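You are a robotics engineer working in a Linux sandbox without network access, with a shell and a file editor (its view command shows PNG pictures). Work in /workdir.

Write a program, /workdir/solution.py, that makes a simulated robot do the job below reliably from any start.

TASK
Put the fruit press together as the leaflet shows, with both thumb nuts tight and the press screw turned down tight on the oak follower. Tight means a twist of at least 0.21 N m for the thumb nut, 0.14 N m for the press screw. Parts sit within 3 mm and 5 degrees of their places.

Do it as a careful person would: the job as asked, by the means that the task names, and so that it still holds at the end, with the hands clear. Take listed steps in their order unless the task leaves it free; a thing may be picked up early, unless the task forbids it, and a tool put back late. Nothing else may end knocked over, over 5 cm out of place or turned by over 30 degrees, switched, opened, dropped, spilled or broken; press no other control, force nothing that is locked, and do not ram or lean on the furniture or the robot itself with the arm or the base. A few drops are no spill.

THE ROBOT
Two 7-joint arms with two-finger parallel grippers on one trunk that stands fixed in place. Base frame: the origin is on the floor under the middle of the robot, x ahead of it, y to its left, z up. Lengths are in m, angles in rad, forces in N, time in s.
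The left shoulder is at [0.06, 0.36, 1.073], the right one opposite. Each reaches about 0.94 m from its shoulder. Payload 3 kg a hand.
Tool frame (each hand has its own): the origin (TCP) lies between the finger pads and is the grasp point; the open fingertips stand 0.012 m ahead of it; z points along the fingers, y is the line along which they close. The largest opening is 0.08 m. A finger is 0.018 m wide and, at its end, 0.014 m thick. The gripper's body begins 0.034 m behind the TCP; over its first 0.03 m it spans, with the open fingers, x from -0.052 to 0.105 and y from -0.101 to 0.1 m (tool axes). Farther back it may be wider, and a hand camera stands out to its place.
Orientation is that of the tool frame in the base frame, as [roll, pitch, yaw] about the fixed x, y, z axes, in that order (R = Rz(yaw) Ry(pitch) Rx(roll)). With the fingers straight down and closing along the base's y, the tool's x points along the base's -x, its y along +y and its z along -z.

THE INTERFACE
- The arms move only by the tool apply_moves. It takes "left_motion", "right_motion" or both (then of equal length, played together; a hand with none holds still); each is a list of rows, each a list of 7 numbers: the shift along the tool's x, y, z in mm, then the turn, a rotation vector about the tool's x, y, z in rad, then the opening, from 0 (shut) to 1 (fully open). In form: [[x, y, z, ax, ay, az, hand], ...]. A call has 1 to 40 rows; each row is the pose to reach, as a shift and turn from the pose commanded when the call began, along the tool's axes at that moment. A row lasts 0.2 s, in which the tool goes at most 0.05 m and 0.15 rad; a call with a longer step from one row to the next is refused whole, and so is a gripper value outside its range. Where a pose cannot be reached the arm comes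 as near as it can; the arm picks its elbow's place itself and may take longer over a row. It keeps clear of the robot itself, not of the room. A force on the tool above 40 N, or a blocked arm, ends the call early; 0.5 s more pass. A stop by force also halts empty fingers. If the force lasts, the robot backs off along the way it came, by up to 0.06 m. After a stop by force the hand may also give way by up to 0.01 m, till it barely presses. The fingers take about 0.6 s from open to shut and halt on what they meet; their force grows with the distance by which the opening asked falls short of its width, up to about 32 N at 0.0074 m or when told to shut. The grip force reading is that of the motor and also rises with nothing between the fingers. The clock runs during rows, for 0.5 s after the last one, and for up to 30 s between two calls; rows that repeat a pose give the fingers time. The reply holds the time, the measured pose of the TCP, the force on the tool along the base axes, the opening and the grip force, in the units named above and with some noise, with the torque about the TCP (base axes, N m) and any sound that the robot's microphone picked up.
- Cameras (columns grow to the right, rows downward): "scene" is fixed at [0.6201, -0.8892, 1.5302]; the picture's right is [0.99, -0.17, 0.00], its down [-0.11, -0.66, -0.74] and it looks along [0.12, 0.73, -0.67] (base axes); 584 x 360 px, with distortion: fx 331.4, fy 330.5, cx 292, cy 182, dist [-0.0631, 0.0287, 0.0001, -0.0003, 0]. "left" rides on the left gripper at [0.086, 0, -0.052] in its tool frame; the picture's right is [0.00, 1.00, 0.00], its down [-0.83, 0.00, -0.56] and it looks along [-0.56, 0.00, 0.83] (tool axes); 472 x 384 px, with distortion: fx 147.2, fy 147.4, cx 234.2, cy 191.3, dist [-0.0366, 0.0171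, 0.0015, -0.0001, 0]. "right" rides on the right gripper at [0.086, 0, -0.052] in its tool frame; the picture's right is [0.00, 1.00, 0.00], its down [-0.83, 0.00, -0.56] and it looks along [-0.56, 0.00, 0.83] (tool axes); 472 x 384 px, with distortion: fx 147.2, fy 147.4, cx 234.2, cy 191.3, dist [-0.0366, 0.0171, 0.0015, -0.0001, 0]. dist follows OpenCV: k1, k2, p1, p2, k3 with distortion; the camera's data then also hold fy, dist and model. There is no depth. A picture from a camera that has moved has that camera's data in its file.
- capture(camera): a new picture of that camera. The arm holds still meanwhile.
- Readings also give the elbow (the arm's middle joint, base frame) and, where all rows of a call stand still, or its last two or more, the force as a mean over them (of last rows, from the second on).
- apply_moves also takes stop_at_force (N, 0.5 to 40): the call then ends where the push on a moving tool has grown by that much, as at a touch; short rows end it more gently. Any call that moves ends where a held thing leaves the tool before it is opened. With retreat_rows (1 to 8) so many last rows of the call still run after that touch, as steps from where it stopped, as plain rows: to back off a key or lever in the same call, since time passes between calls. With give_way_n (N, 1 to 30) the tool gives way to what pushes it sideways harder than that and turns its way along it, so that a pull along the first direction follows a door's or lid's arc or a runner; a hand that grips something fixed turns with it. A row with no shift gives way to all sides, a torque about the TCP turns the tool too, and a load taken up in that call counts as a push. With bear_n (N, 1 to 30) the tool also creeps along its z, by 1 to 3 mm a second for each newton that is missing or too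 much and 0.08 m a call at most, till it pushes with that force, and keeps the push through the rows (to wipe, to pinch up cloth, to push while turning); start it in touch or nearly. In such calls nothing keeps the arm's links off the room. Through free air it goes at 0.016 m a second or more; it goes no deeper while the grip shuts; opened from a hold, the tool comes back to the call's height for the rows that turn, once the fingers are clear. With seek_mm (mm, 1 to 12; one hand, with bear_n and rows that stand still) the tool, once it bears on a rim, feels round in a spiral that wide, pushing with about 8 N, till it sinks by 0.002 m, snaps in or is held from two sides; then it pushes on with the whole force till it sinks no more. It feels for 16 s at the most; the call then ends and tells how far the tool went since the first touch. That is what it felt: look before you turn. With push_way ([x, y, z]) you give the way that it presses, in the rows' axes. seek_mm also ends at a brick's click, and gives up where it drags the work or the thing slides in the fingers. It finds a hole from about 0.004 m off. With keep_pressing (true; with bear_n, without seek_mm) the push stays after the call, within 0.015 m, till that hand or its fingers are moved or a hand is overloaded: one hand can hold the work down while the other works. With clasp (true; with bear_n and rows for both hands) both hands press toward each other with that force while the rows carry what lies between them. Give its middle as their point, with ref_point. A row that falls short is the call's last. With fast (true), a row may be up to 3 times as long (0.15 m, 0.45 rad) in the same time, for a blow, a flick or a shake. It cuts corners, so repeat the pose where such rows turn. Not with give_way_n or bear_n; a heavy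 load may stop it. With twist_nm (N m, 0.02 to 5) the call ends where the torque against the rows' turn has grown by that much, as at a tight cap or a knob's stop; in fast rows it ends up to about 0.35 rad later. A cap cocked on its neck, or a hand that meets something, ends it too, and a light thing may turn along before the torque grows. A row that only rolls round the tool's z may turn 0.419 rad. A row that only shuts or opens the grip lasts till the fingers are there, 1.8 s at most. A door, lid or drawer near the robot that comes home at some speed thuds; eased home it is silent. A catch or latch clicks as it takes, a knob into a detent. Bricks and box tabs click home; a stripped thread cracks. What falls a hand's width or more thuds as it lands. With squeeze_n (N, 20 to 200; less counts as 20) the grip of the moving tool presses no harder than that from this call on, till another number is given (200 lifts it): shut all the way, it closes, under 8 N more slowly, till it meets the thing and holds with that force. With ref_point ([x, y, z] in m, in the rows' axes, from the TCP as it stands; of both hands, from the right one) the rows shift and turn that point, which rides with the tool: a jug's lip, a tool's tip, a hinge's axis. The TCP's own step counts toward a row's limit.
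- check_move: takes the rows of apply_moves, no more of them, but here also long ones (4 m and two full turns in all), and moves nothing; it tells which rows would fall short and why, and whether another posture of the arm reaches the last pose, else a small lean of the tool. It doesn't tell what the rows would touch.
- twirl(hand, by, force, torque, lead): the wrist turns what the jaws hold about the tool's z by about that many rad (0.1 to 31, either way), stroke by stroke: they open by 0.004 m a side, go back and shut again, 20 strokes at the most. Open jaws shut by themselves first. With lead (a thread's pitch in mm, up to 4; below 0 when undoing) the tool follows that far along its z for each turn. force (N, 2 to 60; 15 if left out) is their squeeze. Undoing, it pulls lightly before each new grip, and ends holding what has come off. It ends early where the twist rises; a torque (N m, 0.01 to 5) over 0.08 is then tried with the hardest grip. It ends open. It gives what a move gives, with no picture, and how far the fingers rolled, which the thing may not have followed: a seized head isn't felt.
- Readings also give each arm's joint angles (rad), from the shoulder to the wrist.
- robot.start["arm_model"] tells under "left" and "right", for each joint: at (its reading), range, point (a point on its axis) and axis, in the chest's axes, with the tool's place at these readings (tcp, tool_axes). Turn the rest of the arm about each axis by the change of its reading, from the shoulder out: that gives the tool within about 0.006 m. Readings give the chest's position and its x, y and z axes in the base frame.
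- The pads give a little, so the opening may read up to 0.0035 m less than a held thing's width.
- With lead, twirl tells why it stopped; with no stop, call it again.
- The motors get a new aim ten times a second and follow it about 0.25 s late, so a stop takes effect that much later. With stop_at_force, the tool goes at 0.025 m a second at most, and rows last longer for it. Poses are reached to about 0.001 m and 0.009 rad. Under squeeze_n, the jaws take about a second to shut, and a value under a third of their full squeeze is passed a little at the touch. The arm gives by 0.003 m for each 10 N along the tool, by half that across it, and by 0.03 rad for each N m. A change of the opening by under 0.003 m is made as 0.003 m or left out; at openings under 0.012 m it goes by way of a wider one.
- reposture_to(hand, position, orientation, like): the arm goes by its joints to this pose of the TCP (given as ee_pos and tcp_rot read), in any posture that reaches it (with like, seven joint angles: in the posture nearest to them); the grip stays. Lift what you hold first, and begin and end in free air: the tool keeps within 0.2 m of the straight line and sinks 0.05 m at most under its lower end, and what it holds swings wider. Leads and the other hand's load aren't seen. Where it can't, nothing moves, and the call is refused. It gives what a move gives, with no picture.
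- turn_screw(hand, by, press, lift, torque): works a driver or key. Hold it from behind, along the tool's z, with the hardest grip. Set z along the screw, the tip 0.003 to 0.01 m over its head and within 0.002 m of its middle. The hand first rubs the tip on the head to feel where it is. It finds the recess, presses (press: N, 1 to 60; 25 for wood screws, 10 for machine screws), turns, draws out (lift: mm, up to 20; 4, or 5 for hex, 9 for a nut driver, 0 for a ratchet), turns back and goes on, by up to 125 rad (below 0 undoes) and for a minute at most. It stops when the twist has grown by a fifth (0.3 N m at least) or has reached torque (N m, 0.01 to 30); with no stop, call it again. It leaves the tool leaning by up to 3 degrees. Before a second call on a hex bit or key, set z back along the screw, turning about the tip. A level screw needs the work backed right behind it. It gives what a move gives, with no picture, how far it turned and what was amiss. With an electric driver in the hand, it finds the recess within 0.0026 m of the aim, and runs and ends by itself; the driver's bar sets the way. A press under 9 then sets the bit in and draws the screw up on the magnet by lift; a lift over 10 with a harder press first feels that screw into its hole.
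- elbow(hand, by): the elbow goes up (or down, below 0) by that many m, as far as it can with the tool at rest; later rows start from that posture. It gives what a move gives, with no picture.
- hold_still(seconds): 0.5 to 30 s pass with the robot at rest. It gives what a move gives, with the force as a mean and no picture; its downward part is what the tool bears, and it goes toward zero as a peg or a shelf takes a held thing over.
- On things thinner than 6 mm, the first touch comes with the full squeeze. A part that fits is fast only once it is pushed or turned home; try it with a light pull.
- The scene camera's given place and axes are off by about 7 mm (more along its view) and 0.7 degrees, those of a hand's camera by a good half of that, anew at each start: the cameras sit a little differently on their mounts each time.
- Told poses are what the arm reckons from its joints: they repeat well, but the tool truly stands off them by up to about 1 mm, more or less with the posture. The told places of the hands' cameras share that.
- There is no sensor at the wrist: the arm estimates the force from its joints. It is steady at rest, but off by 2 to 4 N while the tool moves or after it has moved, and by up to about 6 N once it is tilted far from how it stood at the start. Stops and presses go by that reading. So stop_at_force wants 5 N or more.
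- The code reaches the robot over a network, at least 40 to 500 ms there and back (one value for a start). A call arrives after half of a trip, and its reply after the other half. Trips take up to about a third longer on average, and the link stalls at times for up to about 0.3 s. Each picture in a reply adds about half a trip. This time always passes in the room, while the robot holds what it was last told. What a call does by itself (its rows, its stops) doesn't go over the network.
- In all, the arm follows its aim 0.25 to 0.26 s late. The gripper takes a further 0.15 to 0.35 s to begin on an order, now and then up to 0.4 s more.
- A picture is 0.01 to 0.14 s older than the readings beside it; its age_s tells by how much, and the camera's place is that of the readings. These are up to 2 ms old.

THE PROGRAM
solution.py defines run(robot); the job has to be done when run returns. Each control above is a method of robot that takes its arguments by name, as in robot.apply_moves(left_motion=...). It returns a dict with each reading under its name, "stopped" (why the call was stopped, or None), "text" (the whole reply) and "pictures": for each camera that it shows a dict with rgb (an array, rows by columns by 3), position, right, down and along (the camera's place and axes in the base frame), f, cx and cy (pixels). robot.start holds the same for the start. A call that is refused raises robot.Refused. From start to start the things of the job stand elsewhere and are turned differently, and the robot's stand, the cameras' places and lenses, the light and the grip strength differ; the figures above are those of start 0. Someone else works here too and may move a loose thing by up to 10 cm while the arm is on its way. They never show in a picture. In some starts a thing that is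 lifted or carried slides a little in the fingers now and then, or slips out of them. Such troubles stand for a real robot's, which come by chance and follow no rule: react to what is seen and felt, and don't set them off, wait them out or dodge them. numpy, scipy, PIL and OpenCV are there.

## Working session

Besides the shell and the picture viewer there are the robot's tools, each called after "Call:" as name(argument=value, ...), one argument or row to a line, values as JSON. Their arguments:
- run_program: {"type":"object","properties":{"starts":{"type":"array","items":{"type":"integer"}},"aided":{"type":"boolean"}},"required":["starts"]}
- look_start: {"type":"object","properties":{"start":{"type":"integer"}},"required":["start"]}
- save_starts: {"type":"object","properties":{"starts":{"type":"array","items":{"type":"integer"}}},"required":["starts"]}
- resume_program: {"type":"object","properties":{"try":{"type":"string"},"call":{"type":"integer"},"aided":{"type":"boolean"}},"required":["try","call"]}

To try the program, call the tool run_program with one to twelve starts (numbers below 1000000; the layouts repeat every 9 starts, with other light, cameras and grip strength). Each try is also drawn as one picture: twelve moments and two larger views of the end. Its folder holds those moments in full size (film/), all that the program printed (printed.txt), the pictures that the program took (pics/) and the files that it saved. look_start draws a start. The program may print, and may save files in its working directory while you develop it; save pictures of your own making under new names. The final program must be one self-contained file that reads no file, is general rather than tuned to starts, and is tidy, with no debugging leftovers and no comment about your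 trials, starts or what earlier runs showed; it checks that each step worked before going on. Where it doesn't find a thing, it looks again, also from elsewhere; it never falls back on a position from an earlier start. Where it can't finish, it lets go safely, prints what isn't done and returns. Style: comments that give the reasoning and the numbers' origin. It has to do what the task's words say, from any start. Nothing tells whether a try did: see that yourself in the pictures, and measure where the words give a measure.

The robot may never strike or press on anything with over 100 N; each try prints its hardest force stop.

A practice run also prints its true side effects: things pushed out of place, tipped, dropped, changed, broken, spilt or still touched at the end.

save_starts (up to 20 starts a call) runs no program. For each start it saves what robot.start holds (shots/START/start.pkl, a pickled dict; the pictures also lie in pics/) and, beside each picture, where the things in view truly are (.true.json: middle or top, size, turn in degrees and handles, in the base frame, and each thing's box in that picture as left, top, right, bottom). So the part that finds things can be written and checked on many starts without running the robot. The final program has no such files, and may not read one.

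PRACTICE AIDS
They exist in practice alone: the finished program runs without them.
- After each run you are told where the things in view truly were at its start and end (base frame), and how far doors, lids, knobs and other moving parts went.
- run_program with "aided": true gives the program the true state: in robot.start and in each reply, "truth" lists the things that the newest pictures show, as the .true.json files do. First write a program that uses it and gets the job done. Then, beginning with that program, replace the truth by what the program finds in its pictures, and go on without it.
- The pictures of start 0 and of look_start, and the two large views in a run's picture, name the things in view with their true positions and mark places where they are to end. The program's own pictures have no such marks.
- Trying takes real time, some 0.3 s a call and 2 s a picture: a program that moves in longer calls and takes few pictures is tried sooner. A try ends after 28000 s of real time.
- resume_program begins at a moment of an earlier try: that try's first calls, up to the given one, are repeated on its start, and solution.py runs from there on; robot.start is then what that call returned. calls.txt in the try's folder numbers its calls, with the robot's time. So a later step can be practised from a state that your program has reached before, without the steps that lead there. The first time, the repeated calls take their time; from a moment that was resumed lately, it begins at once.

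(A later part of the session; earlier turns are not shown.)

```bash
cd /workdir && cat src/c_vision.py src/d_arm.py
```

```text
# ----------------------------------------------------------------------------------------------
# Seeing
# ----------------------------------------------------------------------------------------------

# Colours as log(R / G), log(G / B) and log brightness, less those of the bench: middles and half widths.
COLOURS = {RED: ((1.15, 0.07, -0.5), (0.7, 0.25, 2)), OAK: ((0.29, 0.38, 0), (0.15, 0.19, 1)),
           WALNUT: ((0.17, 0.19, -0.4), (0.11, 0.13, 0.9)), BRASS: ((0.27, 0.85, -0.2), (0.2, 0.48, 1.2)),
           PALE: ((0.05, 0.06, 0.45), (0.12, 0.12, 0.48)), BLACK: ((0.04, 0.02, -0.9), (0.13, 0.13, 0.62)),
           GREY: ((0, 0, -0.1), (0.09, 0.09, 0.6))}
FOUND = 0.3  # a part that is there scores 0.4 to 0.8, anything else under 0.2 as a rule


class Eye:
    """A hand camera: how it truly sits on its mount, and what the bench's grey looks like to it."""

    def __init__(self):
        self.correction = np.eye(4)
        self.grey = None


class View:
    """One picture, freed of distortion, with its edge and colour maps."""

    def __init__(self, picture, eye, hand):
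        self.eye, self.hand = eye, hand
        self.told = frame(picture['position'])
        self.told[:3, :3] = Rotation.from_matrix(np.c_[picture['right'], picture['down'], picture['along']]).as_matrix()
        self.focal = np.array([picture['f'], picture.get('fy', picture['f'])])
        self.centre = np.array([picture['cx'], picture['cy']])
        lens = np.array([[self.focal[0], 0, self.centre[0]], [0, self.focal[1], self.centre[1]], [0, 0, 1]])
        self.size = np.array(picture['rgb'].shape[1::-1])
        maps = cv2.initUndistortRectifyMap(lens, np.array(picture.get('dist', [0.0] * 5), float), None, lens,
                                           tuple(int(n) for n in self.size), cv2.CV_32FC1)
        image = cv2.remap(picture['rgb'].astype(np.float32), *maps, cv2.INTER_CUBIC, borderMode=cv2.BORDER_REPLICATE)
        # Lower down the picture shows only the gripper's body.
        self.size[1] = self.centre[1] + 0.75 * self.focal[1]
        self.image = image[:self.size[1]].clip(0, 255)
        self.slope_u, self.slope_v = (cv2.Scharr(self.image, -1, *way) / 32 for way in ((1, 0), (0, 1)))
        # The way of each edge as a doubled angle; the strength levels off above the grain's.
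        uu, vv, uv = ((a * b).mean(2) for a, b in ((self.slope_u,) * 2, (self.slope_v,) * 2, (self.slope_u, self.slope_v)))
        total = uu + vv
        self.ways = np.dstack([uu - vv, 2 * uv]) / (total + 9 + 3 * np.median(total))[..., None]
        self.colours = self.colour_maps()

    def colour_maps(self):
        light = np.log(cv2.GaussianBlur(self.image, (0, 0), 0.7) + 6)
        level = light.mean(2)
        tint = np.dstack([light[..., :2] - light[..., 1:], level])
        if self.eye.grey is None:
            # The bench is the commonest grey in a first view from above.
            greys = tint[:int(0.8 * len(tint))].reshape(-1, 3)
            self.eye.grey = np.median(greys[np.abs(greys[:, :2]).max(1) < 0.25], 0)
        maps = [1 / (1 + (((tint - self.eye.grey - middle) / width) ** 2).sum(2) ** 2)
                for middle, width in COLOURS.values()]
        maps.append(np.clip((cv2.GaussianBlur(level, (0, 0), 4) - level) / 0.2, 0, 1))
        return [m.astype(np.float32) for m in maps]

    @property
    def pose(self):
        return self.told @ self.eye.correction

    def pixels(self, points):
        """Where points in the camera's axes show, and whether they are in the picture."""
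        depth = np.maximum(points[..., 2:], 1e-3)
        pixels = points[..., :2] / depth * self.focal + self.centre
        return pixels, (depth[..., 0] > 0.01) & ((pixels > 6) & (pixels < self.size - 7)).all(-1)

    @staticmethod
    def across(points, tangents):
        """Unit normals, in the picture, of edges given in the camera's axes."""
        way = unit(tangents[..., :2] * points[..., 2:] - points[..., :2] * tangents[..., 2:])
        return np.stack([-way[..., 1], way[..., 0]], -1)

    def visible(self, thing, others):
        """The edges and colour spots of a thing that nothing known hides, in the thing's own axes."""
        eye = (inverse(thing.pose) @ self.pose)[:3, 3]
        edges, spots = thing.shape.outline(eye, self.focal[0]), thing.shape.spots
        points = np.vstack([edges[:, :3], spots[:, :3]])
        seen = self.pixels(carry(inverse(self.pose) @ thing.pose, points))[1]
        seen[seen] = ~thing.shape.hides(points[seen], eye, -0.001)
        for other in [self.hand, *others]:
            if other.original is not thing.original:
                into = inverse(other.pose)
                seen[seen] = ~other.shape.hides(carry(into @ thing.pose, points[seen]), (into @ self.pose)[:3, 3], 0.001)
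        return edges[seen[:len(edges)]], spots[seen[len(edges):]]

    def evidence(self, edges, spots, poses):
        """For many poses of a thing: the sums of edge and of colour agreement, and their counts."""
        into = (inverse(self.pose) @ poses).astype(np.float32)
        turn, shift = into[:, :3, :3].transpose(0, 2, 1), into[:, None, :3, 3]
        sums = np.zeros((4, len(poses)))
        if len(edges):
            points = edges[:, :3].astype(np.float32) @ turn + shift
            pixels, inside = self.pixels(points)
            u, v = np.moveaxis(self.across(points, edges[:, 3:6].astype(np.float32) @ turn), -1, 0)
            ways = lookup(self.ways, pixels)
            sums[0] = ((ways[..., 0] * (u * u - v * v) + ways[..., 1] * 2 * u * v) * inside).sum(1)
            sums[1] = inside.sum(1)
        for colour in np.unique(spots[:, 3]):
            pixels, inside = self.pixels(spots[spots[:, 3] == colour, :3].astype(np.float32) @ turn + shift)
            sums[2] += (lookup(self.colours[int(colour)], pixels) * inside).sum(1)
            sums[3] += inside.sum(1)
        return sums

    def find_edges(self, edges, pose, reach):
        """Looks across each edge for the picture's own: the pixels found, their normals and weights."""
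        into = inverse(self.pose) @ pose
        points = carry(into, edges[:, :3])
        pixels, _ = self.pixels(points)
        normals = self.across(points, edges[:, 3:6] @ into[:3, :3].T)
        dark = np.sign(((self.pixels(points + 1e-4 * edges[:, 6:] @ into[:3, :3].T)[0] - pixels) * normals).sum(1))
        steps = np.arange(-reach - 0.25, reach + 0.3, 0.25)
        line = pixels[:, None] + steps[:, None] * normals[:, None]
        slope = (lookup(self.slope_u, line, cv2.INTER_CUBIC) * normals[:, :1, None]
                 + lookup(self.slope_v, line, cv2.INTER_CUBIC) * normals[:, 1:, None])
        strength = np.where(dark[:, None] == 0, length(slope), -dark[:, None] * slope.sum(2) / np.sqrt(3))
        before, middle, after = strength[:, :-2], strength[:, 1:-1], strength[:, 2:]
        merit = np.where((middle >= before) & (middle > after), middle, 0) * np.exp(-(steps[1:-1] / reach) ** 2)
        best = np.arange(len(edges)), merit.argmax(1)
        bend = np.minimum(before[best] - 2 * middle[best] + after[best], -1e-6)
        offsets = steps[1:-1][best[1]] + 0.125 * np.clip((before[best] - after[best]) / bend, -1, 1)
        # Slopes under 4 grey levels a pixel are grain; from 16 on an edge counts in full.
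        weights = np.where(merit[best] > 0, np.clip((middle[best] - 4) / 12, 0, 1), 0)
        return pixels + offsets[:, None] * normals, normals, weights


def lookup(image, pixels, how=cv2.INTER_LINEAR):
    return cv2.remap(image, np.clip(pixels, -9, 9999).astype(np.float32), None, how)


def scores(views, samples, poses):
    """How well the pictures bear out each pose, from 0 to 1: edge agreement, scaled by that of colour."""
    result = []
    for chunk in np.array_split(poses, len(poses) // 2000 + 1):
        edge, edge_count, colour, colour_count = sum(view.evidence(*sample, chunk) for view, sample in zip(views, samples))
        # The added counts keep a few lucky points from passing for a whole part.
        result.append(edge / (edge_count + 5) * (0.3 + 0.7 * (colour + 0.5) / (colour_count + 1)))
    return np.concatenate(result)


def score(views, thing, others):
    return scores(views, [view.visible(thing, others) for view in views], thing.pose[None])[0]


def fit(views, thing, others, spread, pivot=None, eye_spread=(0,) * 6, reaches=(3, 2, 1.5, 1.5)):
    """Moves a thing till its edges lie on those of the pictures, and returns its pose.

    spread: how far it may plausibly shift and turn, in the axes of pivot; 0 holds that freedom.
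    eye_spread: the same for the camera on its mount, which is then corrected along with it.
    """
    pivot = frame(thing.place) if pivot is None else pivot
    spread = np.r_[spread, eye_spread]
    eye, start = views[0].eye, views[0].eye.correction
    change, pose = np.zeros(12), thing.pose
    for reach in reaches:
        samples = [view.visible(thing.at(pose), others)[0] for view in views]
        found = [(view, edges[:, :3], *view.find_edges(edges, pose, reach))
                 for view, edges in zip(views, samples) if len(edges)]
        for _ in range(4):
            # Gauss-Newton steps in units of the spread; an edge is taken to be good to a pixel.
            normal, pull = np.eye(12), -change / np.maximum(spread, 1e-9)
            for view, points, pixels, normals, weights in found:
                into = inverse(view.pose)
                points = carry(into @ pose, points)
                misses = ((view.pixels(points)[0] - pixels) * normals).sum(1)
                slope = normals * view.focal / points[:, 2:]
                slope = np.c_[slope, -(slope * points[:, :2]).sum(1) / points[:, 2]]
                axes, origin = (into @ pivot)[:3, :3], carry(into @ pivot, change[:3])
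                rates = np.c_[slope @ axes, np.cross(points - origin, slope) @ axes, -slope, -np.cross(points, slope)] * spread
                weights = weights / (1 + (misses / (0.3 * reach)) ** 2)
                normal += rates.T @ (rates * weights[:, None])
                pull -= rates.T @ (misses * weights)
            change += np.linalg.solve(normal, pull) * spread
            pose = pivot @ frame(change[:3], turn=change[3:6]) @ inverse(pivot) @ thing.pose
            eye.correction = start @ frame(change[6:9], turn=change[9:])
    return pose


def variants(pose, pivot, *ranges):
    """A pose moved by all combinations of six ranges of shifts and turns in the axes of pivot."""
    changes = np.stack(np.meshgrid(*ranges, indexing='ij'), -1).reshape(-1, 6)
    moves = np.tile(np.eye(4), (len(changes), 1, 1))
    moves[:, :3, :3], moves[:, :3, 3] = Rotation.from_rotvec(changes[:, 3:]).as_matrix(), changes[:, :3]
    return pivot @ moves @ (inverse(pivot) @ pose)


def span(half, step):
    count = int(round(half / step))
    return step * np.arange(-count, count + 1)


def match(views, thing, others, shift, turn, step=0.002):
    """The best pose of a thing on its support within a shift and a turn of where it is, and its score."""
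    middle = thing.skin.mean(0)
    size = length((thing.skin - middle)[:, :2]).max()
    poses = variants(thing.pose, frame(middle), span(shift, step), span(shift, step), [0], [0], [0],
                     span(turn, 1.5 * step / size))
    marks = scores(views, [view.visible(thing, others) for view in views], poses)
    return poses[marks.argmax()], marks.max()


def settle(views, thing, others, shift, turn):
    """Like match, but to a fraction of a pixel."""
    pose, _ = match(views, thing, others, shift, turn)
    pose = fit(views, thing.at(pose), others, (0.003, 0.003, 0, 0, 0, 0.2 * turn))
    return pose, score(views, thing.at(pose), others)


def search(views, thing, others, middle, half, turn):
    """Looks for a thing all over a piece of the bench; returns its best pose and the score.

    turn: how far, either way, it may be turned from how it stands now.
    Its colours, on a coarse grid, pick the places at which its edges are then tried.
    """
    step, size = 0.008, length(thing.shape.skin - thing.shape.skin.mean(0)).max()
    yaw_step = min(0.3, 2 * step / size)
    start = shifted(thing.pose, (middle - thing.skin.mean(0)) * (1, 1, 0))
    poses = variants(start, frame(middle), span(half[0], step), span(half[1], step), [0], [0], [0], span(turn, yaw_step))
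    # Each of its colours has to show, so their shares are multiplied.
    spots = thing.shape.spots[~thing.shape.hides(thing.shape.spots[:, :3], thing.pose[2, :3], -0.0005)]
    marks = np.ones(len(poses))
    for colour in set(spots[:, 3]) - {HOLE}:
        sample = np.random.default_rng(0).permutation(spots[spots[:, 3] == colour])[:20]
        for chunk in np.array_split(np.arange(len(poses)), len(poses) // 20000 + 1):
            *_, agreement, count = sum(view.evidence([], sample, poses[chunk]) for view in views)
            marks[chunk] *= 0.1 + agreement / (count + 0.3 * len(sample))
    anchors = carry(inverse(start), middle + circle(0.5 * size * (turn > 0), count=2))
    ends = anchors @ poses[:, :3, :3].transpose(0, 2, 1) + poses[:, None, :3, 3]
    taken = [other.skin[:, :2] for other in others if other is not thing]
    if taken:
        room = 0.3 * np.ptp(thing.shape.skin, axis=0)[:2].min()
        marks[cKDTree(np.vstack(taken)).query(ends.mean(1)[:, :2], distance_upper_bound=room)[0] < room] = 0
    found = []
    for _ in range(20):
        best = marks.argmax()
        found.append(match(views, thing.at(poses[best]), others, 1.6 * step, yaw_step * (turn > 0), 0.003))
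        marks[length(ends - ends[best]).max(1) < 2.6 * step] = 0
    found.sort(key=lambda hit: -hit[1])
    return max((settle(views, thing.at(pose), others, 0.006, 0.1 * (turn > 0)) for pose, _ in found[:4]), key=lambda hit: hit[1])


# ----------------------------------------------------------------------------------------------
# The arms. A stance is [x, y, z, yaw, lean toward x, lean toward y]: unlike a pose, it tells which
# way round the wrist is wound. At yaw 0 the camera is on the robot's side of the fingers.
# ----------------------------------------------------------------------------------------------

FULL_OPENING, FINGERTIP = 0.08, 0.012


class Mishap(Exception):
    """Something went wrong that another attempt may mend."""


class Trouble(Exception):
    """The job cannot be finished."""


def tool_pose(stance):
    return frame(stance[:3], turn=(stance[5], -stance[4], 0)) @ frame(yaw=stance[3]) @ FINGERS_DOWN


def stance_of(pose, near_yaw):
    fingers = pose[:3, 2]
    lean = unit(fingers[:2]) * np.arctan2(length(fingers[:2]), -fingers[2])
    yaw = bearing(-(frame(turn=(-lean[1], lean[0], 0)) @ pose)[:3, 0])
    return np.r_[pose[:3, 3], yaw + TURN * np.round((near_yaw - yaw) / TURN), lean]


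def raised(stance, by):
    return stance + np.r_[0, 0, by, 0, 0, 0]


def between(start, end, step):
    """The stances of the rows from one stance to another; a row may turn by 0.15 rad at most."""
    change = end - start
    count = int(np.ceil(max(length(change[:3]) / step, (abs(change[3]) + length(change[4:])) / 0.14, 1)))
    return [start + change * k / count for k in range(1, count + 1)]


class Arm:
    """One arm, its camera, and the part that it holds."""

    def __init__(self, robot, side):
        self.robot, self.side, self.reply = robot, side, robot.start
        self.sign = 1 if side == 'left' else -1
        self.shoulder = np.add(robot.start['chest position'], (0.06, 0.36 * self.sign, 0))
        self.eye = Eye()
        self.opening = min(self.width, FULL_OPENING)
        self.load = None  # the part in the fingers, with its pose in the tool frame
        self.load_width = 0.0
        self.adopt_reading()

    @property
    def pose(self):
        turn = Rotation.from_euler('xyz', self.reply[f'{self.side}_tcp_rot']).as_rotvec()
        return frame(self.reply[f'{self.side}_ee_pos'], turn=turn)

    @property
    def width(self):
        return self.reply[f'{self.side}_gripper_width']

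    @property
    def drift(self):
        """How far the tool stands from where it was told to."""
        return stance_of(self.pose, self.aim[3]) - self.aim

    def adopt_reading(self):
        """Rows count from the pose last commanded, which is kept in aim; after a halt that is the pose read."""
        wrist = self.reply[f'{self.side}_joint angles'][6]
        self.aim = stance_of(self.pose, self.azimuth(self.pose[:3, 3]) + self.sign * wrist)

    def azimuth(self, place):
        return bearing(place[:3] - self.shoulder)

    def distance(self, place):
        return length((place[:3] - self.shoulder)[:2])

    def easy_yaw(self, place):
        """The yaw at which the last joint is in the middle of its range of 2.86 rad either way."""
        return self.azimuth(place) - self.sign * TURN / 8

    def stance_for(self, pose):
        return stance_of(pose, self.easy_yaw(pose[:3, 3]))

    def knuckle(self, pose):
        """The pose of the sixth joint: 0.207 m behind the TCP, and 0.088 m aside toward the shoulder."""
        wrist, fingers = pose[:3, 3] - 0.207 * pose[:3, 2], pose[:3, 2]
        axis = unit(np.cross(fingers, self.shoulder - wrist))
        aside = np.cross(axis, fingers)
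        return np.vstack([np.c_[fingers, aside, axis, wrist + 0.088 * aside], [0, 0, 0, 1]])

    def slack(self, pose):
        """The reach to spare: stretched, the arm holds that joint 0.719 m out, of which 0.01 m are not used."""
        return 0.709 - length(self.knuckle(pose)[:3, 3] - self.shoulder)

    def within_reach(self, stance):
        """The stance, drawn toward the shoulder as far as need be."""
        for _ in range(4):
            short = max(0.0, -self.slack(tool_pose(stance)))
            stance = stance - np.r_[short * heading(self.azimuth(stance)), 0, 0, 0]
        return stance

    def play(self, stances, **options):
        """Plays rows through these stances; returns why they were stopped, or None."""
        while stances:
            # A call takes 40 rows, and a rotation vector tells less than half a turn.
            turned = [abs(s[3] - self.aim[3]) + length(s[4:] - self.aim[4:]) for s in stances[:40]]
            count = next((k for k, turn in enumerate(turned) if turn > 2.8), len(turned))
            moves = [inverse(tool_pose(self.aim)) @ tool_pose(stance) for stance in stances[:count]]
            rows = [np.r_[1000 * move[:3, 3], Rotation.from_matrix(move[:3, :3]).as_rotvec(),
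                          self.opening / FULL_OPENING].tolist() for move in moves]
            self.reply = self.robot.apply_moves(**{f'{self.side}_motion': rows}, **options)
            stopped, start = self.reply['stopped'], self.aim
            self.aim, stances = stances[count - 1], stances[count:]
            if stopped and "row's line" in stopped:
                way = unit((self.aim - start)[:3])
                self.aim = self.aim + np.r_[way * (way @ self.drift[:3]), 0, 0, 0]
            elif stopped:
                self.adopt_reading()
            if self.load and self.width < self.load_width - 0.005:
                name, self.load = self.load.name, None
                raise Mishap(f'the {name} slipped out of the fingers')
            if stopped:
                return stopped
        return None

    def go(self, *path, step=0.04):
        """Moves through free air; the repeated last row lets the arm settle for a picture."""
        stances = [self.aim]
        for stance in path:
            stances += between(stances[-1], stance, step)
        stopped = self.play(stances[1:] + stances[-1:])
        if stopped:
            raise Mishap(f'the {self.side} hand was stopped on its way: {stopped}')
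        if length(self.drift[:3]) > 0.002 or length(self.drift[3:]) > 0.02:
            self.adopt_reading()

    def feel(self, goal, *careful, force=7):
        """Goes down till it touches or arrives; tells whether it touched. A stop comes 0.25 s late, so within
        4 mm of the heights given as careful the rows are 1.5 mm long, which adds 6 N at most."""
        stances, start = [], self.aim
        drop, gone = start[2] - goal[2], 0.0
        while gone < drop:
            near = any(-0.004 < start[2] - gone - height < 0.008 for height in careful)
            gone = min(drop, gone + (0.0015 if near else 0.005))
            stances.append(start + (goal - start) * gone / drop)
        return self.play(stances, stop_at_force=force) is not None

    def rub(self, shift):
        """Moves sideways while bearing down with 8 N."""
        down = (-tool_pose(self.aim)[2, :3]).tolist()
        self.play([self.aim] * 4 + between(self.aim, self.aim + np.r_[shift, 0, 0, 0], 0.003), bear_n=8, push_way=down)
        self.adopt_reading()

    def set_fingers(self, opening):
        self.opening = opening
        self.play([self.aim])

    def twirl(self, kind, by):
        """Screws in what is between the fingers, which end open; tells whether it became tight."""
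        self.load = None
        self.reply = self.robot.twirl(hand=self.side, by=by, force=20, torque=kind.torque, lead=kind.lead)
        self.opening = min(self.width, FULL_OPENING)
        self.adopt_reading()
        return 'torque asked for' in (self.reply['stopped'] or '')

    def look(self):
        picture = self.robot.capture(camera=self.side)['pictures'][self.side]
        return View(picture, self.eye, Thing('fingers', finger_shape(self.width), self.pose))
```

```bash
cd /workdir && cat src/e_bench.py
```

```text
# ----------------------------------------------------------------------------------------------
# The bench and what stands on it
# ----------------------------------------------------------------------------------------------

# Where parts wait in their holders: name of the part and its pose on the holder.
BERTHS = {'rack': [('stave', frame((*slot, RACK_FLOOR))) for slot in RACK_SLOTS],
          'stand': [('sleeve', frame((x, 0, STAND_TOP))) for x in STAND_PEGS] + [('press screw', frame((STAND_SCREW, 0, 0)))]}
SHAPES = {'base': BASE, 'rack': RACK, 'stand': STAND, **{name: kind.shape for name, kind in KINDS.items()}}
# How far a search has to turn each of them to meet all its looks.
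TURNS = {'base': TURN / 2, 'rack': TURN / 4, 'stand': TURN / 2, 'crossbar': TURN / 4, 'stave': TURN / 4, 'press screw': TURN / 12}


class Bench:
    """All that is known of the work place."""

    def __init__(self):
        self.height = 0.74  # a usual bench; only the first search relies on it
        self.things = []
        self.front = None  # a pose on the front edge, with x pointing across the bench
        self.ends = None  # how far along that edge the bench has been seen

    def named(self, name):
        return [thing for thing in self.things if thing.name == name]

    @property
    def base(self):
        return self.named('base')[0]

    def loose(self, name):
        return [thing for thing in self.named(name) if thing not in self.base.riders]

    def holder_of(self, part):
        return next((thing for thing in self.things if part in thing.riders), None)

    def apart_from(self, thing):
        return [other for other in self.things if other is not thing and other not in thing.riders]

    def add(self, thing, holder=None):
        self.things.append(thing)
        if holder:
            holder.riders.append(thing)
        return thing

    def remove(self, thing):
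        for rider in list(thing.riders):
            self.remove(rider)
        if self.holder_of(thing):
            self.holder_of(thing).riders.remove(thing)
        self.things.remove(thing)

    def set_height(self, height):
        for thing in self.things:
            thing.pose = shifted(thing.pose, (height - self.height) * UP)
        self.height = height

    def points(self):
        return np.vstack([thing.skin for thing in self.things] + [[[0, 0, self.height]]])

    def find(self, name, views, middle, half):
        """Looks for one more thing of this name standing on the bench; a holder is taken to be full."""
        thing = Thing(name, SHAPES[name], frame(self.height * UP))
        thing.riders = [Thing(part, SHAPES[part], thing.pose @ berth) for part, berth in BERTHS.get(name, [])]
        pose, mark = search(views, thing.laden(), self.things, middle, half, TURNS.get(name, 0))
        if mark < FOUND:
            return None
        thing = self.add(Thing(name, thing.shape, pose))
        self.take_stock(thing, views)
        return thing

    def take_stock(self, holder, views):
        """Sees which berths of a holder are taken."""
        for rider in list(holder.riders):
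            self.remove(rider)
        for part, berth in BERTHS.get(holder.name, []):
            self.add(Thing(part, SHAPES[part], holder.pose @ berth), holder)
        for rider in list(holder.riders):
            if match(views, rider, self.things, 0.002, TURN / 12 * (rider.name == 'press screw'), 0.001)[1] < 0.6 * FOUND:
                self.remove(rider)

    def follow(self, thing, views):
        """Looks for a thing and its riders within the 0.1 m by which someone may move it."""
        whole, others, turn = thing.laden(), self.apart_from(thing), TURNS.get(thing.name, 0)
        pose, mark = max(settle(views, whole, others, 0.008, min(turn, 0.1)),
                         search(views, whole, others, whole.skin.mean(0), (0.13, 0.13), turn), key=lambda hit: hit[1])
        if mark > FOUND:
            thing.move_to(pose)
        return mark > FOUND

    def find_front(self, views):
        """The bench's front edge: its wooden trim is 0.025 m wide, and behind that the grey begins."""
        xs, ys = np.arange(0.4, 0.9, 0.004), self.base.place[1] + span(0.65, 0.025)
        grid = np.dstack([*np.meshgrid(xs, ys), np.full((len(ys), len(xs)), self.height)])
        grey = np.zeros(grid.shape[:2], bool)
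        for view in views:
            pixels, inside = view.pixels(carry(inverse(view.pose), grid))
            grey |= inside & (lookup(view.colours[GREY], pixels) > 0.5)
        runs = grey[:, :-2] & grey[:, 1:-1] & grey[:, 2:]
        slope, start = siegelslopes(xs[runs.argmax(1)][runs.any(1)], ys[runs.any(1)])
        self.front = frame((start - 0.025, 0, self.height), -np.arctan(slope))
        self.ends = ys[runs.any(1) & (abs(xs[runs.argmax(1)] - start - slope * ys) < 0.02)][[0, -1]]

    def depth(self, points):
        """How far points lie behind the front edge."""
        return carry(inverse(self.front), points)[..., 0]

    def free_places(self, part, near):
        """Upright poses for a part with room round it, the nearest first. They keep to the bench's
        first 0.33 m, where the parts lie; farther back stand the leaflet and whatever else."""
        others = cKDTree(np.vstack([thing.skin[:, :2] for thing in self.apart_from(part)]))
        poses = variants(self.front, self.front, np.arange(0.06, 0.3, 0.03), np.arange(*self.ends + (0.08, -0.08), 0.03),
                         [0], [0], [0], (0, TURN / 4) if part.name in ('stave', 'crossbar') else [0])
        for pose in sorted(poses, key=lambda pose: length(pose[:3, 3] - near)):
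            skin = carry(pose, part.shape.skin[::3])
            if 0.02 < self.depth(skin).min() and self.depth(skin).max() < 0.33 and others.query(skin[:, :2])[0].min() > 0.03:
                yield pose


# ----------------------------------------------------------------------------------------------
# Choosing grips
# ----------------------------------------------------------------------------------------------

class Site:
    """Rates the poses of one hand at a spot to which it comes straight down."""

    def __init__(self, arm, bench, place, rise, part=None, opening=None):
        self.arm, self.bench, self.rise = arm, bench, rise
        self.body_points = self.swept(bench.points(), place, 0.3)
        self.fingers = finger_shape(opening) if opening else None
        if opening:
            self.finger_points = self.swept(np.vstack([thing.skin for thing in bench.apart_from(part)]), place, 0.15)

    def swept(self, points, place, radius):
        """What the hand passes on its way down is in its way as if it reached down to the bench."""
        points = points[length((points - place)[:, :2]) < radius]
        points = np.vstack([points - drop * UP for drop in np.arange(0, 0.13, 0.02)])
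        points = points[points[:, 2] > self.bench.height + 0.005]
        return points[np.unique(np.round(points / (0.003, 0.003, 0.005)), axis=0, return_index=True)[1]]

    def rate(self, pose):
        """Up to 1 for room round the hand, up to 0.5 for reach to spare, less for a wound wrist; -inf if unfit."""
        stance = self.arm.stance_for(pose)
        twist = abs(stance[3] - self.arm.easy_yaw(stance))
        slack = min(self.arm.slack(pose), self.arm.slack(shifted(pose, self.rise * UP)))
        if slack < 0 or twist > 2.5:
            return -np.inf
        room = min(0.02, carry(pose, BODY.skin)[:, 2].min() - self.bench.height)
        room = BODY.gap(carry(inverse(pose), self.body_points), room)
        room = KNUCKLES[self.arm.side].gap(carry(inverse(self.arm.knuckle(pose)), self.body_points), room)
        if self.fingers:
            room = min(room, 2 * self.fingers.gap(carry(inverse(pose), self.finger_points), 0.01))
        return 1.3 - 0.006 / room + min(slack, 0.025) / 0.05 - 0.03 * twist ** 2 if room > 0.003 else -np.inf


def best_of(options, rate):
    marks = [rate(option) for option in options]
    return options[int(np.argmax(marks))], max(marks)


@dataclass
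class Plan:
    mark: float = -np.inf
    arm: Arm = None
    part: Thing = None
    grip: np.ndarray = None
    seat: np.ndarray = None

    def __bool__(self):
        return bool(np.isfinite(self.mark))


def plan_grip(arm, bench, part, seat, last, entry):
    """The best grip with which this arm can take a part and lower it from entry to last over a seat.

    The part is symmetric, so only the hand's lean and offset have to be the same at both ends;
    the plan's seat is turned as it suits the hand there.
    """
    kind = KINDS[part.name]
    source = Site(arm, bench, part.place, 0.05, part, kind.opening)
    target = Site(arm, bench, seat[:3, 3], entry - last + 0.018)
    best = Plan()
    for lean in sorted({sign * lean for lean in kind.leans for sign in (1, -1)}, key=abs):
        # No grip rates over 3, so the search ends when the lean alone costs more than is to be won.
        if best.mark > 3 - 1.5 * abs(lean):
            break
        for offset in kind.offsets:
            grips = [grip_on(kind, yaw, lean, offset) for yaw in kind.yaws]
            first, first_mark = best_of(grips, lambda grip: source.rate(part.pose @ grip))
            if np.isfinite(first_mark):
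                second, second_mark = best_of(grips, lambda grip: target.rate(shifted(seat, last * UP) @ grip))
                mark = first_mark + second_mark - 1.5 * abs(lean)
                if mark > best.mark:
                    best = Plan(mark, arm, part, first, seat @ second @ inverse(first))
    return best
```

```bash
cd /workdir && cat src/f_job.py
```

```text
# ----------------------------------------------------------------------------------------------
# The job
# ----------------------------------------------------------------------------------------------

# Where a part is tried, one after the other, if it comes down on a rim: the pictures are good to about 1 mm.
TRIES = np.vstack([np.zeros((2, 3)), circle(0.0009, count=6), circle(0.0018, count=10, phase=0.3)])


class Job:
    def __init__(self, robot):
        self.arms = [Arm(robot, 'left'), Arm(robot, 'right')]
        self.bench = Bench()
        self.busy = None  # the arm that is over the bench; the other one is parked
        self.trail = []  # the places at which the part in hand has been
        self.steps = [('find the parts and draw the base within reach of both hands', self.prepare)]
        for name in 'drain disc', 'stave', 'hoop', 'follower', 'sleeve', 'crossbar', 'thumb nut', 'press screw':
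            count = len(KINDS[name].seats)
            self.steps += [(f'put in {name} {k + 1} of {count}', partial(self.install, name, k + 1)) for k in range(count)]
            if KINDS[name].lead:
                self.steps += [(f'tighten {name} {k + 1} of {count}', partial(self.tighten, name, k)) for k in range(count)]

    def work(self):
        while self.steps:
            task, step = self.steps[0]
            for _ in range(8):
                try:
                    step()
                    break
                except Mishap as mishap:
                    print(f'{task}: {mishap}')
            else:
                raise Trouble('eight attempts have failed')
            self.steps.pop(0)

    # Getting about

    def nearest_first(self, place):
        return sorted(self.arms, key=lambda arm: arm.distance(place))

    def travel(self, arm, goal):
        if self.busy not in (arm, None):
            self.park(self.busy)
        self.busy = arm
        self.cross(arm, goal)

    def park(self, arm):
        self.cross(arm, np.r_[0.5, 0.5 * arm.sign, self.bench.height + 0.31, 0, 0, 0])

    def cross(self, arm, goal):
        """Straight up, over all that stands near the way with 0.025 m to spare, and straight down."""
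        solid = np.vstack([BODY.skin, FINGERTIP * UP] + ([arm.load.skin] if arm.load else []))
        points, start, level = self.bench.points(), arm.aim, 0.0
        for stance in [start, *between(start, goal, 0.04)]:
            top = points[length((points - stance[:3])[:, :2]) < 0.18, 2].max(initial=self.bench.height)
            level = max(level, top + 0.025 + stance[2] - carry(tool_pose(stance), solid)[:, 2].min())
        climb, drop = max(0, level - start[2]), max(0, level - goal[2])
        corners = [start, raised(start, min(climb, 0.012)), raised(start, climb), raised(goal, drop), goal]
        path = [stance for a, b in zip(corners, corners[1:]) if length(b - a) for stance in between(a, b, 0.036)]
        arm.go(*(arm.within_reach(stance) for stance in path[:-1]), goal, step=0.048)

    def look_round(self, place):
        """Looks at a place from three sides in turn, and gives the pictures so far after each."""
        arm, views = self.nearest_first(place)[0], []
        for turn in 0.7, -0.7, -2.1:
            yaw = arm.easy_yaw(place) + arm.sign * turn
            if not arm.load:
                arm.opening = FULL_OPENING
            self.travel(arm, arm.within_reach(np.r_[(place - 0.02 * heading(yaw))[:2], self.bench.height + 0.25, yaw, 0, 0]))
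            views.append(arm.look())
            yield views

    # Making ready

    def prepare(self):
        self.bench = bench = Bench()
        overviews = []
        for arm in self.arms:
            arm.opening = FULL_OPENING
            arm.go(raised(arm.aim, max(0, bench.height + 0.25 - arm.aim[2])), np.r_[0.62, 0.36 * arm.sign, bench.height + 0.31, 0, 0, 0])
            overviews.append(arm.look())
        if not bench.find('base', overviews, np.array([0.76, 0, 0]), (0.22, 0.35)):
            next(self.look_round(np.array([0.76, 0, 0])))
            raise Mishap('the base is not to be seen')
        bench.find_front(overviews)
        self.park(self.arms[1])
        sights = {}
        for arm in self.arms:
            sights[arm] = self.sight_base(arm)
            self.travel(arm, np.r_[0.76, bench.base.place[1] + 0.38 * arm.sign, bench.height + 0.26, 0, 0, 0])
            overviews.append(arm.look())
        arm = self.nearest_first(bench.base.place)[0]
        self.touch_well(arm)
        for views in sights.values():
            self.calibrate(views, 0)
        middle = carry(bench.front, (0.19, bench.base.place[1], 0))
        for name in 'rack', 'rack', 'stand', 'hoop', 'drain disc', 'follower', 'crossbar', 'thumb nut', 'thumb nut':
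            bench.find(name, overviews, middle, (0.24, 0.6))
        self.draw_base(arm)

    def sight_base(self, arm):
        """Four pictures of the base, with the hand turned and leant, show how its camera sits."""
        base, views = self.bench.base, []
        ahead = arm.azimuth(base.place)
        for turn, lean, back in (1.2, 0.3, 0.03), (0, 0, 0.07), (-1.4, 0, 0.06), (0, -0.25, 0.1):
            place = base.place - back * heading(ahead) + 0.255 * UP
            self.travel(arm, arm.within_reach(np.r_[place, ahead + arm.sign * turn, lean * heading(ahead)[:2]]))
            views.append(arm.look())
        base.pose = match(views, base, [], 0.02, 0.1)[0]
        self.calibrate(views, 0.01)
        if min(score([view], base, []) for view in views) < 1.4 * FOUND:
            arm.eye.correction = np.eye(4)
            raise Mishap('the pictures of the base do not agree')
        return views

    def calibrate(self, views, height_spread):
        """The spreads of the camera are those that the task gives for a hand camera."""
        base = self.bench.base
        base.pose = fit(views, base, [], (0.01, 0.01, height_spread, 0, 0, 0.05),
                        eye_spread=(0.005, 0.005, 0.007, 0.008, 0.008, 0.008), reaches=(8, 6, 4, 3, 2, 1.5, 1.5))
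        self.bench.height = base.place[2]

    def touch_well(self, arm):
        """Pictures give the height to 2 mm, a touch of the well's floor to a fraction of that."""
        base = self.bench.base
        arm.opening = 0.0
        floor = np.r_[base.place + (-0.03, 0, WELL_FLOOR + FINGERTIP), np.arctan(base.pose[1, 0] / base.pose[0, 0]), 0, 0]
        self.travel(arm, raised(floor, 0.035))
        if not arm.feel(raised(floor, -0.008), floor[2], floor[2] - 0.005) or abs(arm.pose[2, 3] - floor[2]) > 0.006:
            raise Mishap('the floor of the base is not where the pictures show it')
        self.bench.set_height(self.bench.height + arm.pose[2, 3] - floor[2])
        arm.go(np.r_[floor[:2], arm.pose[2, 3] + 0.005, floor[3:]])

    def draw_base(self, arm):
        """With the fingers in the well, slides the base till each hand can stand upright over its axis.

        That is so within 0.77 m of the shoulder. The feet, 0.084 m long either way, stay on the bench.
        """
        bench, base = self.bench, self.bench.base
        others = cKDTree(np.vstack([thing.skin for thing in bench.apart_from(base)] + [np.zeros(3)]))

        def worth(shift):
            room = min(others.query(base.skin[::3] + share * shift, distance_upper_bound=0.02)[0].min() for share in (0.3, 0.6, 1))
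            if shift.any() and (bench.depth(base.place + shift) < 0.095 or room < 0.008):
                return -np.inf
            return -max(0.72, *(each.distance(base.place + shift) for each in self.arms)) - 0.1 * length(shift)

        shift, _ = best_of([np.array([-x, x * slant, 0]) for x in np.arange(0, 0.2, 0.01) for slant in (0, -0.15, 0.15)], worth)
        if shift.any():
            # The fingers meet the wall 0.046 m from the axis, and under the 30 N of the pull they lag by 0.01 m.
            start = np.r_[(base.place + 0.036 * unit(shift))[:2], arm.aim[2:]]
            end = start + np.r_[shift + 0.02 * unit(shift), 0, 0, 0]
            arm.go(start)
            arm.play(between(start, end, 0.0018))
            arm.go(arm.aim - np.r_[0.03 * unit(shift), 0, 0, 0], step=0.01)
            base.pose = shifted(base.pose, np.r_[(arm.aim - start)[:2], 0] + 0.01 * unit(shift))
        arm.go(raised(arm.aim, 0.1))
        arm.set_fingers(FULL_OPENING)
        if not bench.follow(base, [arm.look()]):
            raise Mishap('the base is not to be seen after the pull')

    # Finding and taking a part

    def seek(self, name):
        """Looks for a missing part: first where it has been, then along the bench."""
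        bench = self.bench
        sweep = [carry(bench.front, (0.18, bench.base.place[1] + y, 0)) for y in (0.45, 0.2, -0.2, -0.45)]
        for place in self.trail + sweep:
            for views in self.look_round(place):
                for holder in bench.named('rack') + bench.named('stand'):
                    if name in dict(BERTHS[holder.name]) and length((holder.place - place)[:2]) < 0.2 and bench.follow(holder, views):
                        bench.take_stock(holder, views)
                near = [part for part in bench.loose(name) if length((part.place - place)[:2]) < 0.2]
                if len(bench.named(name)) >= len(KINDS[name].seats) or bench.find(name, views, place, (0.18, 0.18)):
                    return
        if not bench.loose(name):
            raise Trouble(f'no {name} is to be seen')

    def plan_seat(self, part, seat):
        kind = KINDS[part.name]
        plans = (plan_grip(arm, self.bench, part, seat, kind.last, kind.entry) for arm in self.nearest_first(part.place))
        return next(filter(None, plans), Plan())

    def choose(self, part):
        """The plan that brings a part to a free seat: to the one that suits it best as against the
        part that lies farthest from it, which is likely the other arm's."""
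        bench, base = self.bench, self.bench.base
        taken = [rider.place for rider in base.riders if rider.name == part.name]
        seats = [seat for seat in base.pose @ KINDS[part.name].seats if all(length((place - seat[:3, 3])[:2]) > 0.01 for place in taken)]
        rival = max(bench.loose(part.name), key=lambda other: length(other.place - part.place))
        plans = [plan for plan in (self.plan_seat(part, seat) for seat in seats) if plan]
        if self.nearest_first(rival.place) == self.nearest_first(part.place):
            # The tightest seat is best filled while its neighbours are empty.
            return min(plans, key=lambda plan: plan.mark, default=Plan())
        return max(plans, key=lambda plan: plan.mark - max(-3, self.plan_seat(rival, plan.seat).mark), default=Plan())

    def bring_nearer(self, part):
        """Puts a part that no one grip brings to its seat down where one does, or drags it into reach."""
        bench = self.bench
        for arm in self.nearest_first(part.place):
            if plan_grip(arm, bench, part, part.pose, 0, 0):
                for pose in islice(bench.free_places(part, 0.8 * part.place + 0.2 * arm.shoulder), 40):
                    plan = plan_grip(arm, bench, part, pose, 0, 0)
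                    if plan and self.choose(part.at(pose)):
                        self.take(arm, part, plan.grip)
                        return self.set_down(arm, plan.seat)
        return self.drag(part)

    def drag(self, part):
        """Draws a part 0.04 m nearer with the shut fingers on its near edge: rubber grips better than the bench."""
        bench, arm = self.bench, self.nearest_first(part.place)[0]
        ahead = arm.azimuth(part.place)
        skin = part.skin
        edge = skin[skin @ heading(ahead) < (skin @ heading(ahead)).min() + 0.022]
        spot = np.r_[edge[:, :2].mean(0), edge[:, 2].max()]
        site = Site(arm, bench, spot, 0.05, part, 1e-6)
        others = cKDTree(np.vstack([thing.skin for thing in bench.apart_from(part)]))
        shifts = [shift for shift in -0.04 * heading(ahead + np.array([0, 0.5, -0.5, 0.9, -0.9])) if others.query(skin + shift)[0].min() > 0.008]
        poses = [frame(spot + 0.009 * abs(np.sin(lean)) * UP, ahead) @ frame(turn=(0, -lean, 0)) @ frame(yaw=yaw) @ FINGERS_DOWN @ frame(-FINGERTIP * UP)
                 for lean in np.arange(0, 0.8, 0.05) for yaw in (0, TURN / 2)]
        for shift in shifts:
            pose, mark = best_of(poses, lambda pose: site.rate(pose) + site.rate(shifted(pose, shift)))
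            if np.isfinite(mark):
                stance, arm.opening = arm.stance_for(pose), 0.0
                self.travel(arm, raised(stance, 0.04))
                self.check_place(arm, part)
                arm.feel(raised(stance, -0.003), stance[2])
                arm.rub(shift)
                arm.go(raised(arm.aim, 0.05))
                part.pose = shifted(part.pose, shift)
                if not bench.follow(part, [arm.look()]):
                    bench.remove(part)
                return
        raise Trouble(f'the {part.name} is out of reach')

    def check_place(self, arm, part):
        bench, views, holder = self.bench, [arm.look()], self.bench.holder_of(part)
        if holder:
            pose, mark = settle(views, holder.laden(), bench.apart_from(holder), 0.008, 0.1)
            if mark > FOUND:
                holder.move_to(pose)
        if holder and part.name != 'press screw':
            pose, mark = part.pose, score(views, part, bench.things)
        else:
            pose, mark = settle(views, part, bench.things, 0.008, min(TURNS.get(part.name, 0), 0.55))
        if mark < FOUND:
            self.bench.remove(part)
            raise Mishap(f'the {part.name} is no longer where it was')
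        part.pose = pose

    def take(self, arm, part, grip):
        """Looks at a part from just above, grips it and checks the grip."""
        bench, kind = self.bench, KINDS[part.name]
        arm.opening = kind.opening
        stance = arm.stance_for(part.pose @ grip)
        clear = part.skin[:, 2].max() + FINGERTIP + 0.005 - stance[2]
        self.travel(arm, raised(stance, clear + 0.02))
        self.check_place(arm, part)
        stance = stance_of(part.pose @ grip, arm.aim[3]) - arm.drift
        arm.go(raised(stance, clear))
        if arm.feel(stance, force=10) and arm.pose[2, 3] > stance[2] + 0.003:
            arm.go(raised(stance, clear))
            raise Mishap(f'the fingers met something on their way to the {part.name}')
        arm.set_fingers(0.0)
        if abs(arm.width - kind.width) > 0.004:
            arm.set_fingers(kind.opening)
            raise Mishap(f'the fingers did not close on the {part.name}')
        bench.remove(part)
        arm.load, arm.load_width = part.at(inverse(grip)), arm.width
        arm.look()

    # Putting a part in

    def measure(self, arm, first):
        """One picture shows how the part sits in the fingers and where the base stands. As both come
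        from the same picture, what is left of the camera's and the arm's errors drops out."""
        views, bench, base = [arm.look()], self.bench, self.bench.base
        held = arm.load.at(arm.pose @ arm.load.pose)
        # Between two flat pads a part can only slide along them and turn about their middle.
        pads = arm.pose @ frame(0.006 * UP)
        if first:
            held.pose = fit(views, held, bench.things, (0.0007, 0.0003, 0.0003, 0.003, 0.005, 0.003), pads)
        arm.load.pose = inverse(arm.pose) @ held.pose
        pose, mark = settle(views, base, bench.things + [held], 0.004, 0.03)
        if mark > FOUND:
            base.move_to(pose)
        elif not bench.follow(base, views):
            raise Mishap('the base is not to be seen')

    def lower(self, arm, seat):
        """Brings the part in hand over its seat and lets it down till the other parts guide it."""
        kind, base = KINDS[arm.load.name], self.bench.base

        def stance(height, aside=0):
            return arm.stance_for(shifted(base.pose @ seat, height * UP + aside) @ inverse(arm.load.pose))

        def height():
            return (arm.pose @ arm.load.pose - base.pose @ seat)[2, 3]

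        self.trail.append((base.pose @ seat)[:3, 3])
        self.travel(arm, stance(kind.entry + 0.018))
        tries = list(TRIES)
        while tries:
            self.measure(arm, height() > kind.entry + 0.012)
            drift = arm.drift
            start = min(height(), kind.entry + 0.006)
            # A stave halts once more over its socket, for a picture from close by.
            goal = kind.mouth + 0.006 if start > kind.mouth + 0.03 else kind.last - 0.003
            arm.go(stance(start, tries[0]) - drift)
            touched = arm.feel(stance(goal, tries[0]) - drift, *(stance(level)[2] for level in (kind.entry, kind.mouth, kind.last)))
            if height() < kind.guided:
                return
            if touched or goal < kind.mouth:
                arm.go(raised(arm.aim, max(kind.mouth - height(), 0) + 0.006))
                tries.pop(0)
        raise Mishap(f'the {arm.load.name} does not go in')

    def let_go(self, arm):
        kind, arm.load = KINDS[arm.load.name], None
        arm.set_fingers(kind.opening)

    def set_down(self, arm, pose):
        part, stance = arm.load.at(pose), arm.stance_for(pose @ inverse(arm.load.pose))
        self.trail.insert(0, part.place)
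        self.travel(arm, raised(stance, 0.02))
        arm.feel(raised(stance, -0.005), stance[2])
        self.let_go(arm)
        self.bench.add(part)

    def empty_hands(self):
        """Sets what a hand still holds down on a free place of the bench."""
        for arm in self.arms:
            if arm.load:
                for pose in islice(self.bench.free_places(arm.load, arm.aim[:3]), 60):
                    site = Site(arm, self.bench, pose[:3, 3], 0.02)
                    poses = [pose @ frame(yaw=yaw - KINDS[arm.load.name].yaws[0]) for yaw in KINDS[arm.load.name].yaws]
                    pose, mark = best_of(poses, lambda pose: site.rate(pose @ inverse(arm.load.pose)))
                    if mark > 0:
                        self.set_down(arm, pose)
                        break
                else:
                    raise Trouble(f'there is no room to put the {arm.load.name} down')

    def inspect(self, arm, part):
        """Lifts the open fingers off a part and sees how far it stands over its seat; None if it isn't there."""
        kind, bench = KINDS[part.name], self.bench
        arm.go(arm.within_reach(raised(arm.aim, 0.04)))
        views = [arm.look()]
        poses = variants(part.pose, frame(part.place), span(0.002, 0.001), span(0.002, 0.001),
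                         np.arange(0, kind.mouth + 0.002, 0.001), [0], [0], span(TURN / 12 * (part.name == 'press screw'), 0.05))
        marks = scores(views, [views[0].visible(part, bench.things)], poses) - 10 * length((poses[:, :2, 3] - part.place[:2]))
        seen = part.at(fit(views, part.at(poses[marks.argmax()]), bench.apart_from(part), (0.0005, 0.0005, 0.002, 0.01, 0.01, 0.02)))
        if score(views, seen, bench.apart_from(part)) < 0.8 * FOUND:
            return None
        return seen

    def install(self, name, count):
        """Sees to it that this many parts of a kind sit on the base."""
        bench, kind = self.bench, KINDS[name]
        self.empty_hands()
        if len(bench.named(name)) < len(kind.seats):
            self.seek(name)
        part = max(bench.loose(name), key=lambda part: part.place[1])
        self.trail = [part.place]
        plan = self.choose(part)
        if not plan:
            self.bring_nearer(part)
            raise Mishap(f'the {name} had to be brought nearer first')
        arm, seat = plan.arm, inverse(bench.base.pose) @ plan.seat
        self.take(arm, part, plan.grip)
        self.lower(arm, seat)
        if kind.lead and length(arm.aim[4:]) < 0.05:
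            arm.twirl(kind, TURN / 2)  # half a turn makes the thread take
        else:
            self.let_go(arm)
        part.pose = bench.base.pose @ seat
        seen = self.inspect(arm, part)
        if not seen:
            raise Mishap(f'the {name} is not on its seat')
        bench.add(part, bench.base)
        if kind.lead:
            part.pose = seen.pose
        self.trail = []

    def tighten(self, name, index):
        bench, kind = self.bench, KINDS[name]
        part = [rider for rider in bench.base.riders if rider.name == name][index]
        arm = self.nearest_first(part.place)[0]
        site = Site(arm, bench, part.place, 0.03)
        grip, mark = best_of([grip_on(kind, yaw, 0, 0) for yaw in kind.yaws], lambda grip: site.rate(part.pose @ grip))
        if not np.isfinite(mark):
            raise Trouble(f'no hand can stand upright over the {name}')
        arm.opening = kind.opening
        self.travel(arm, raised(arm.stance_for(part.pose @ grip), 0.03))
        views = [arm.look()]
        pose, mark = settle(views, part, bench.things, 0.004, TURNS.get(name, 0))
        if mark < FOUND:
            bench.follow(bench.base, views)
            raise Mishap(f'the {name} is no longer where it was')
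        # The fingertips keep 1 mm more from the bar than from the bench, as the tool may outrun the thread.
        stance = raised(stance_of(pose @ grip, arm.aim[3]) - arm.drift, 0.001)
        arm.go(raised(stance, 0.024))
        arm.feel(stance, force=10)
        # A call turns for about three turns. A second stop shows that the first was no snag.
        tight = any(arm.twirl(kind, 20) and arm.twirl(kind, 1) for _ in range(6))
        part.pose = shifted(pose, (bench.height + kind.seats[0][2, 3] - pose[2, 3]) * UP)
        seen = self.inspect(arm, part)
        down = seen and seen.place[2] < part.place[2] + 0.0025
        part.pose = seen.pose if seen else part.pose
        if not (tight and down):
            raise Mishap(f'the {name} is not tight on its seat')

    def clear_away(self):
        for arm in self.arms:
            if not arm.load:
                self.park(arm)


def run(robot):
    job = Job(robot)
    try:
        job.work()
    except (Trouble, robot.Refused) as trouble:
        print(f'Stopped: {trouble}. Not done: ' + '; '.join(task for task, _ in job.steps[:1]))
    job.clear_away()
```

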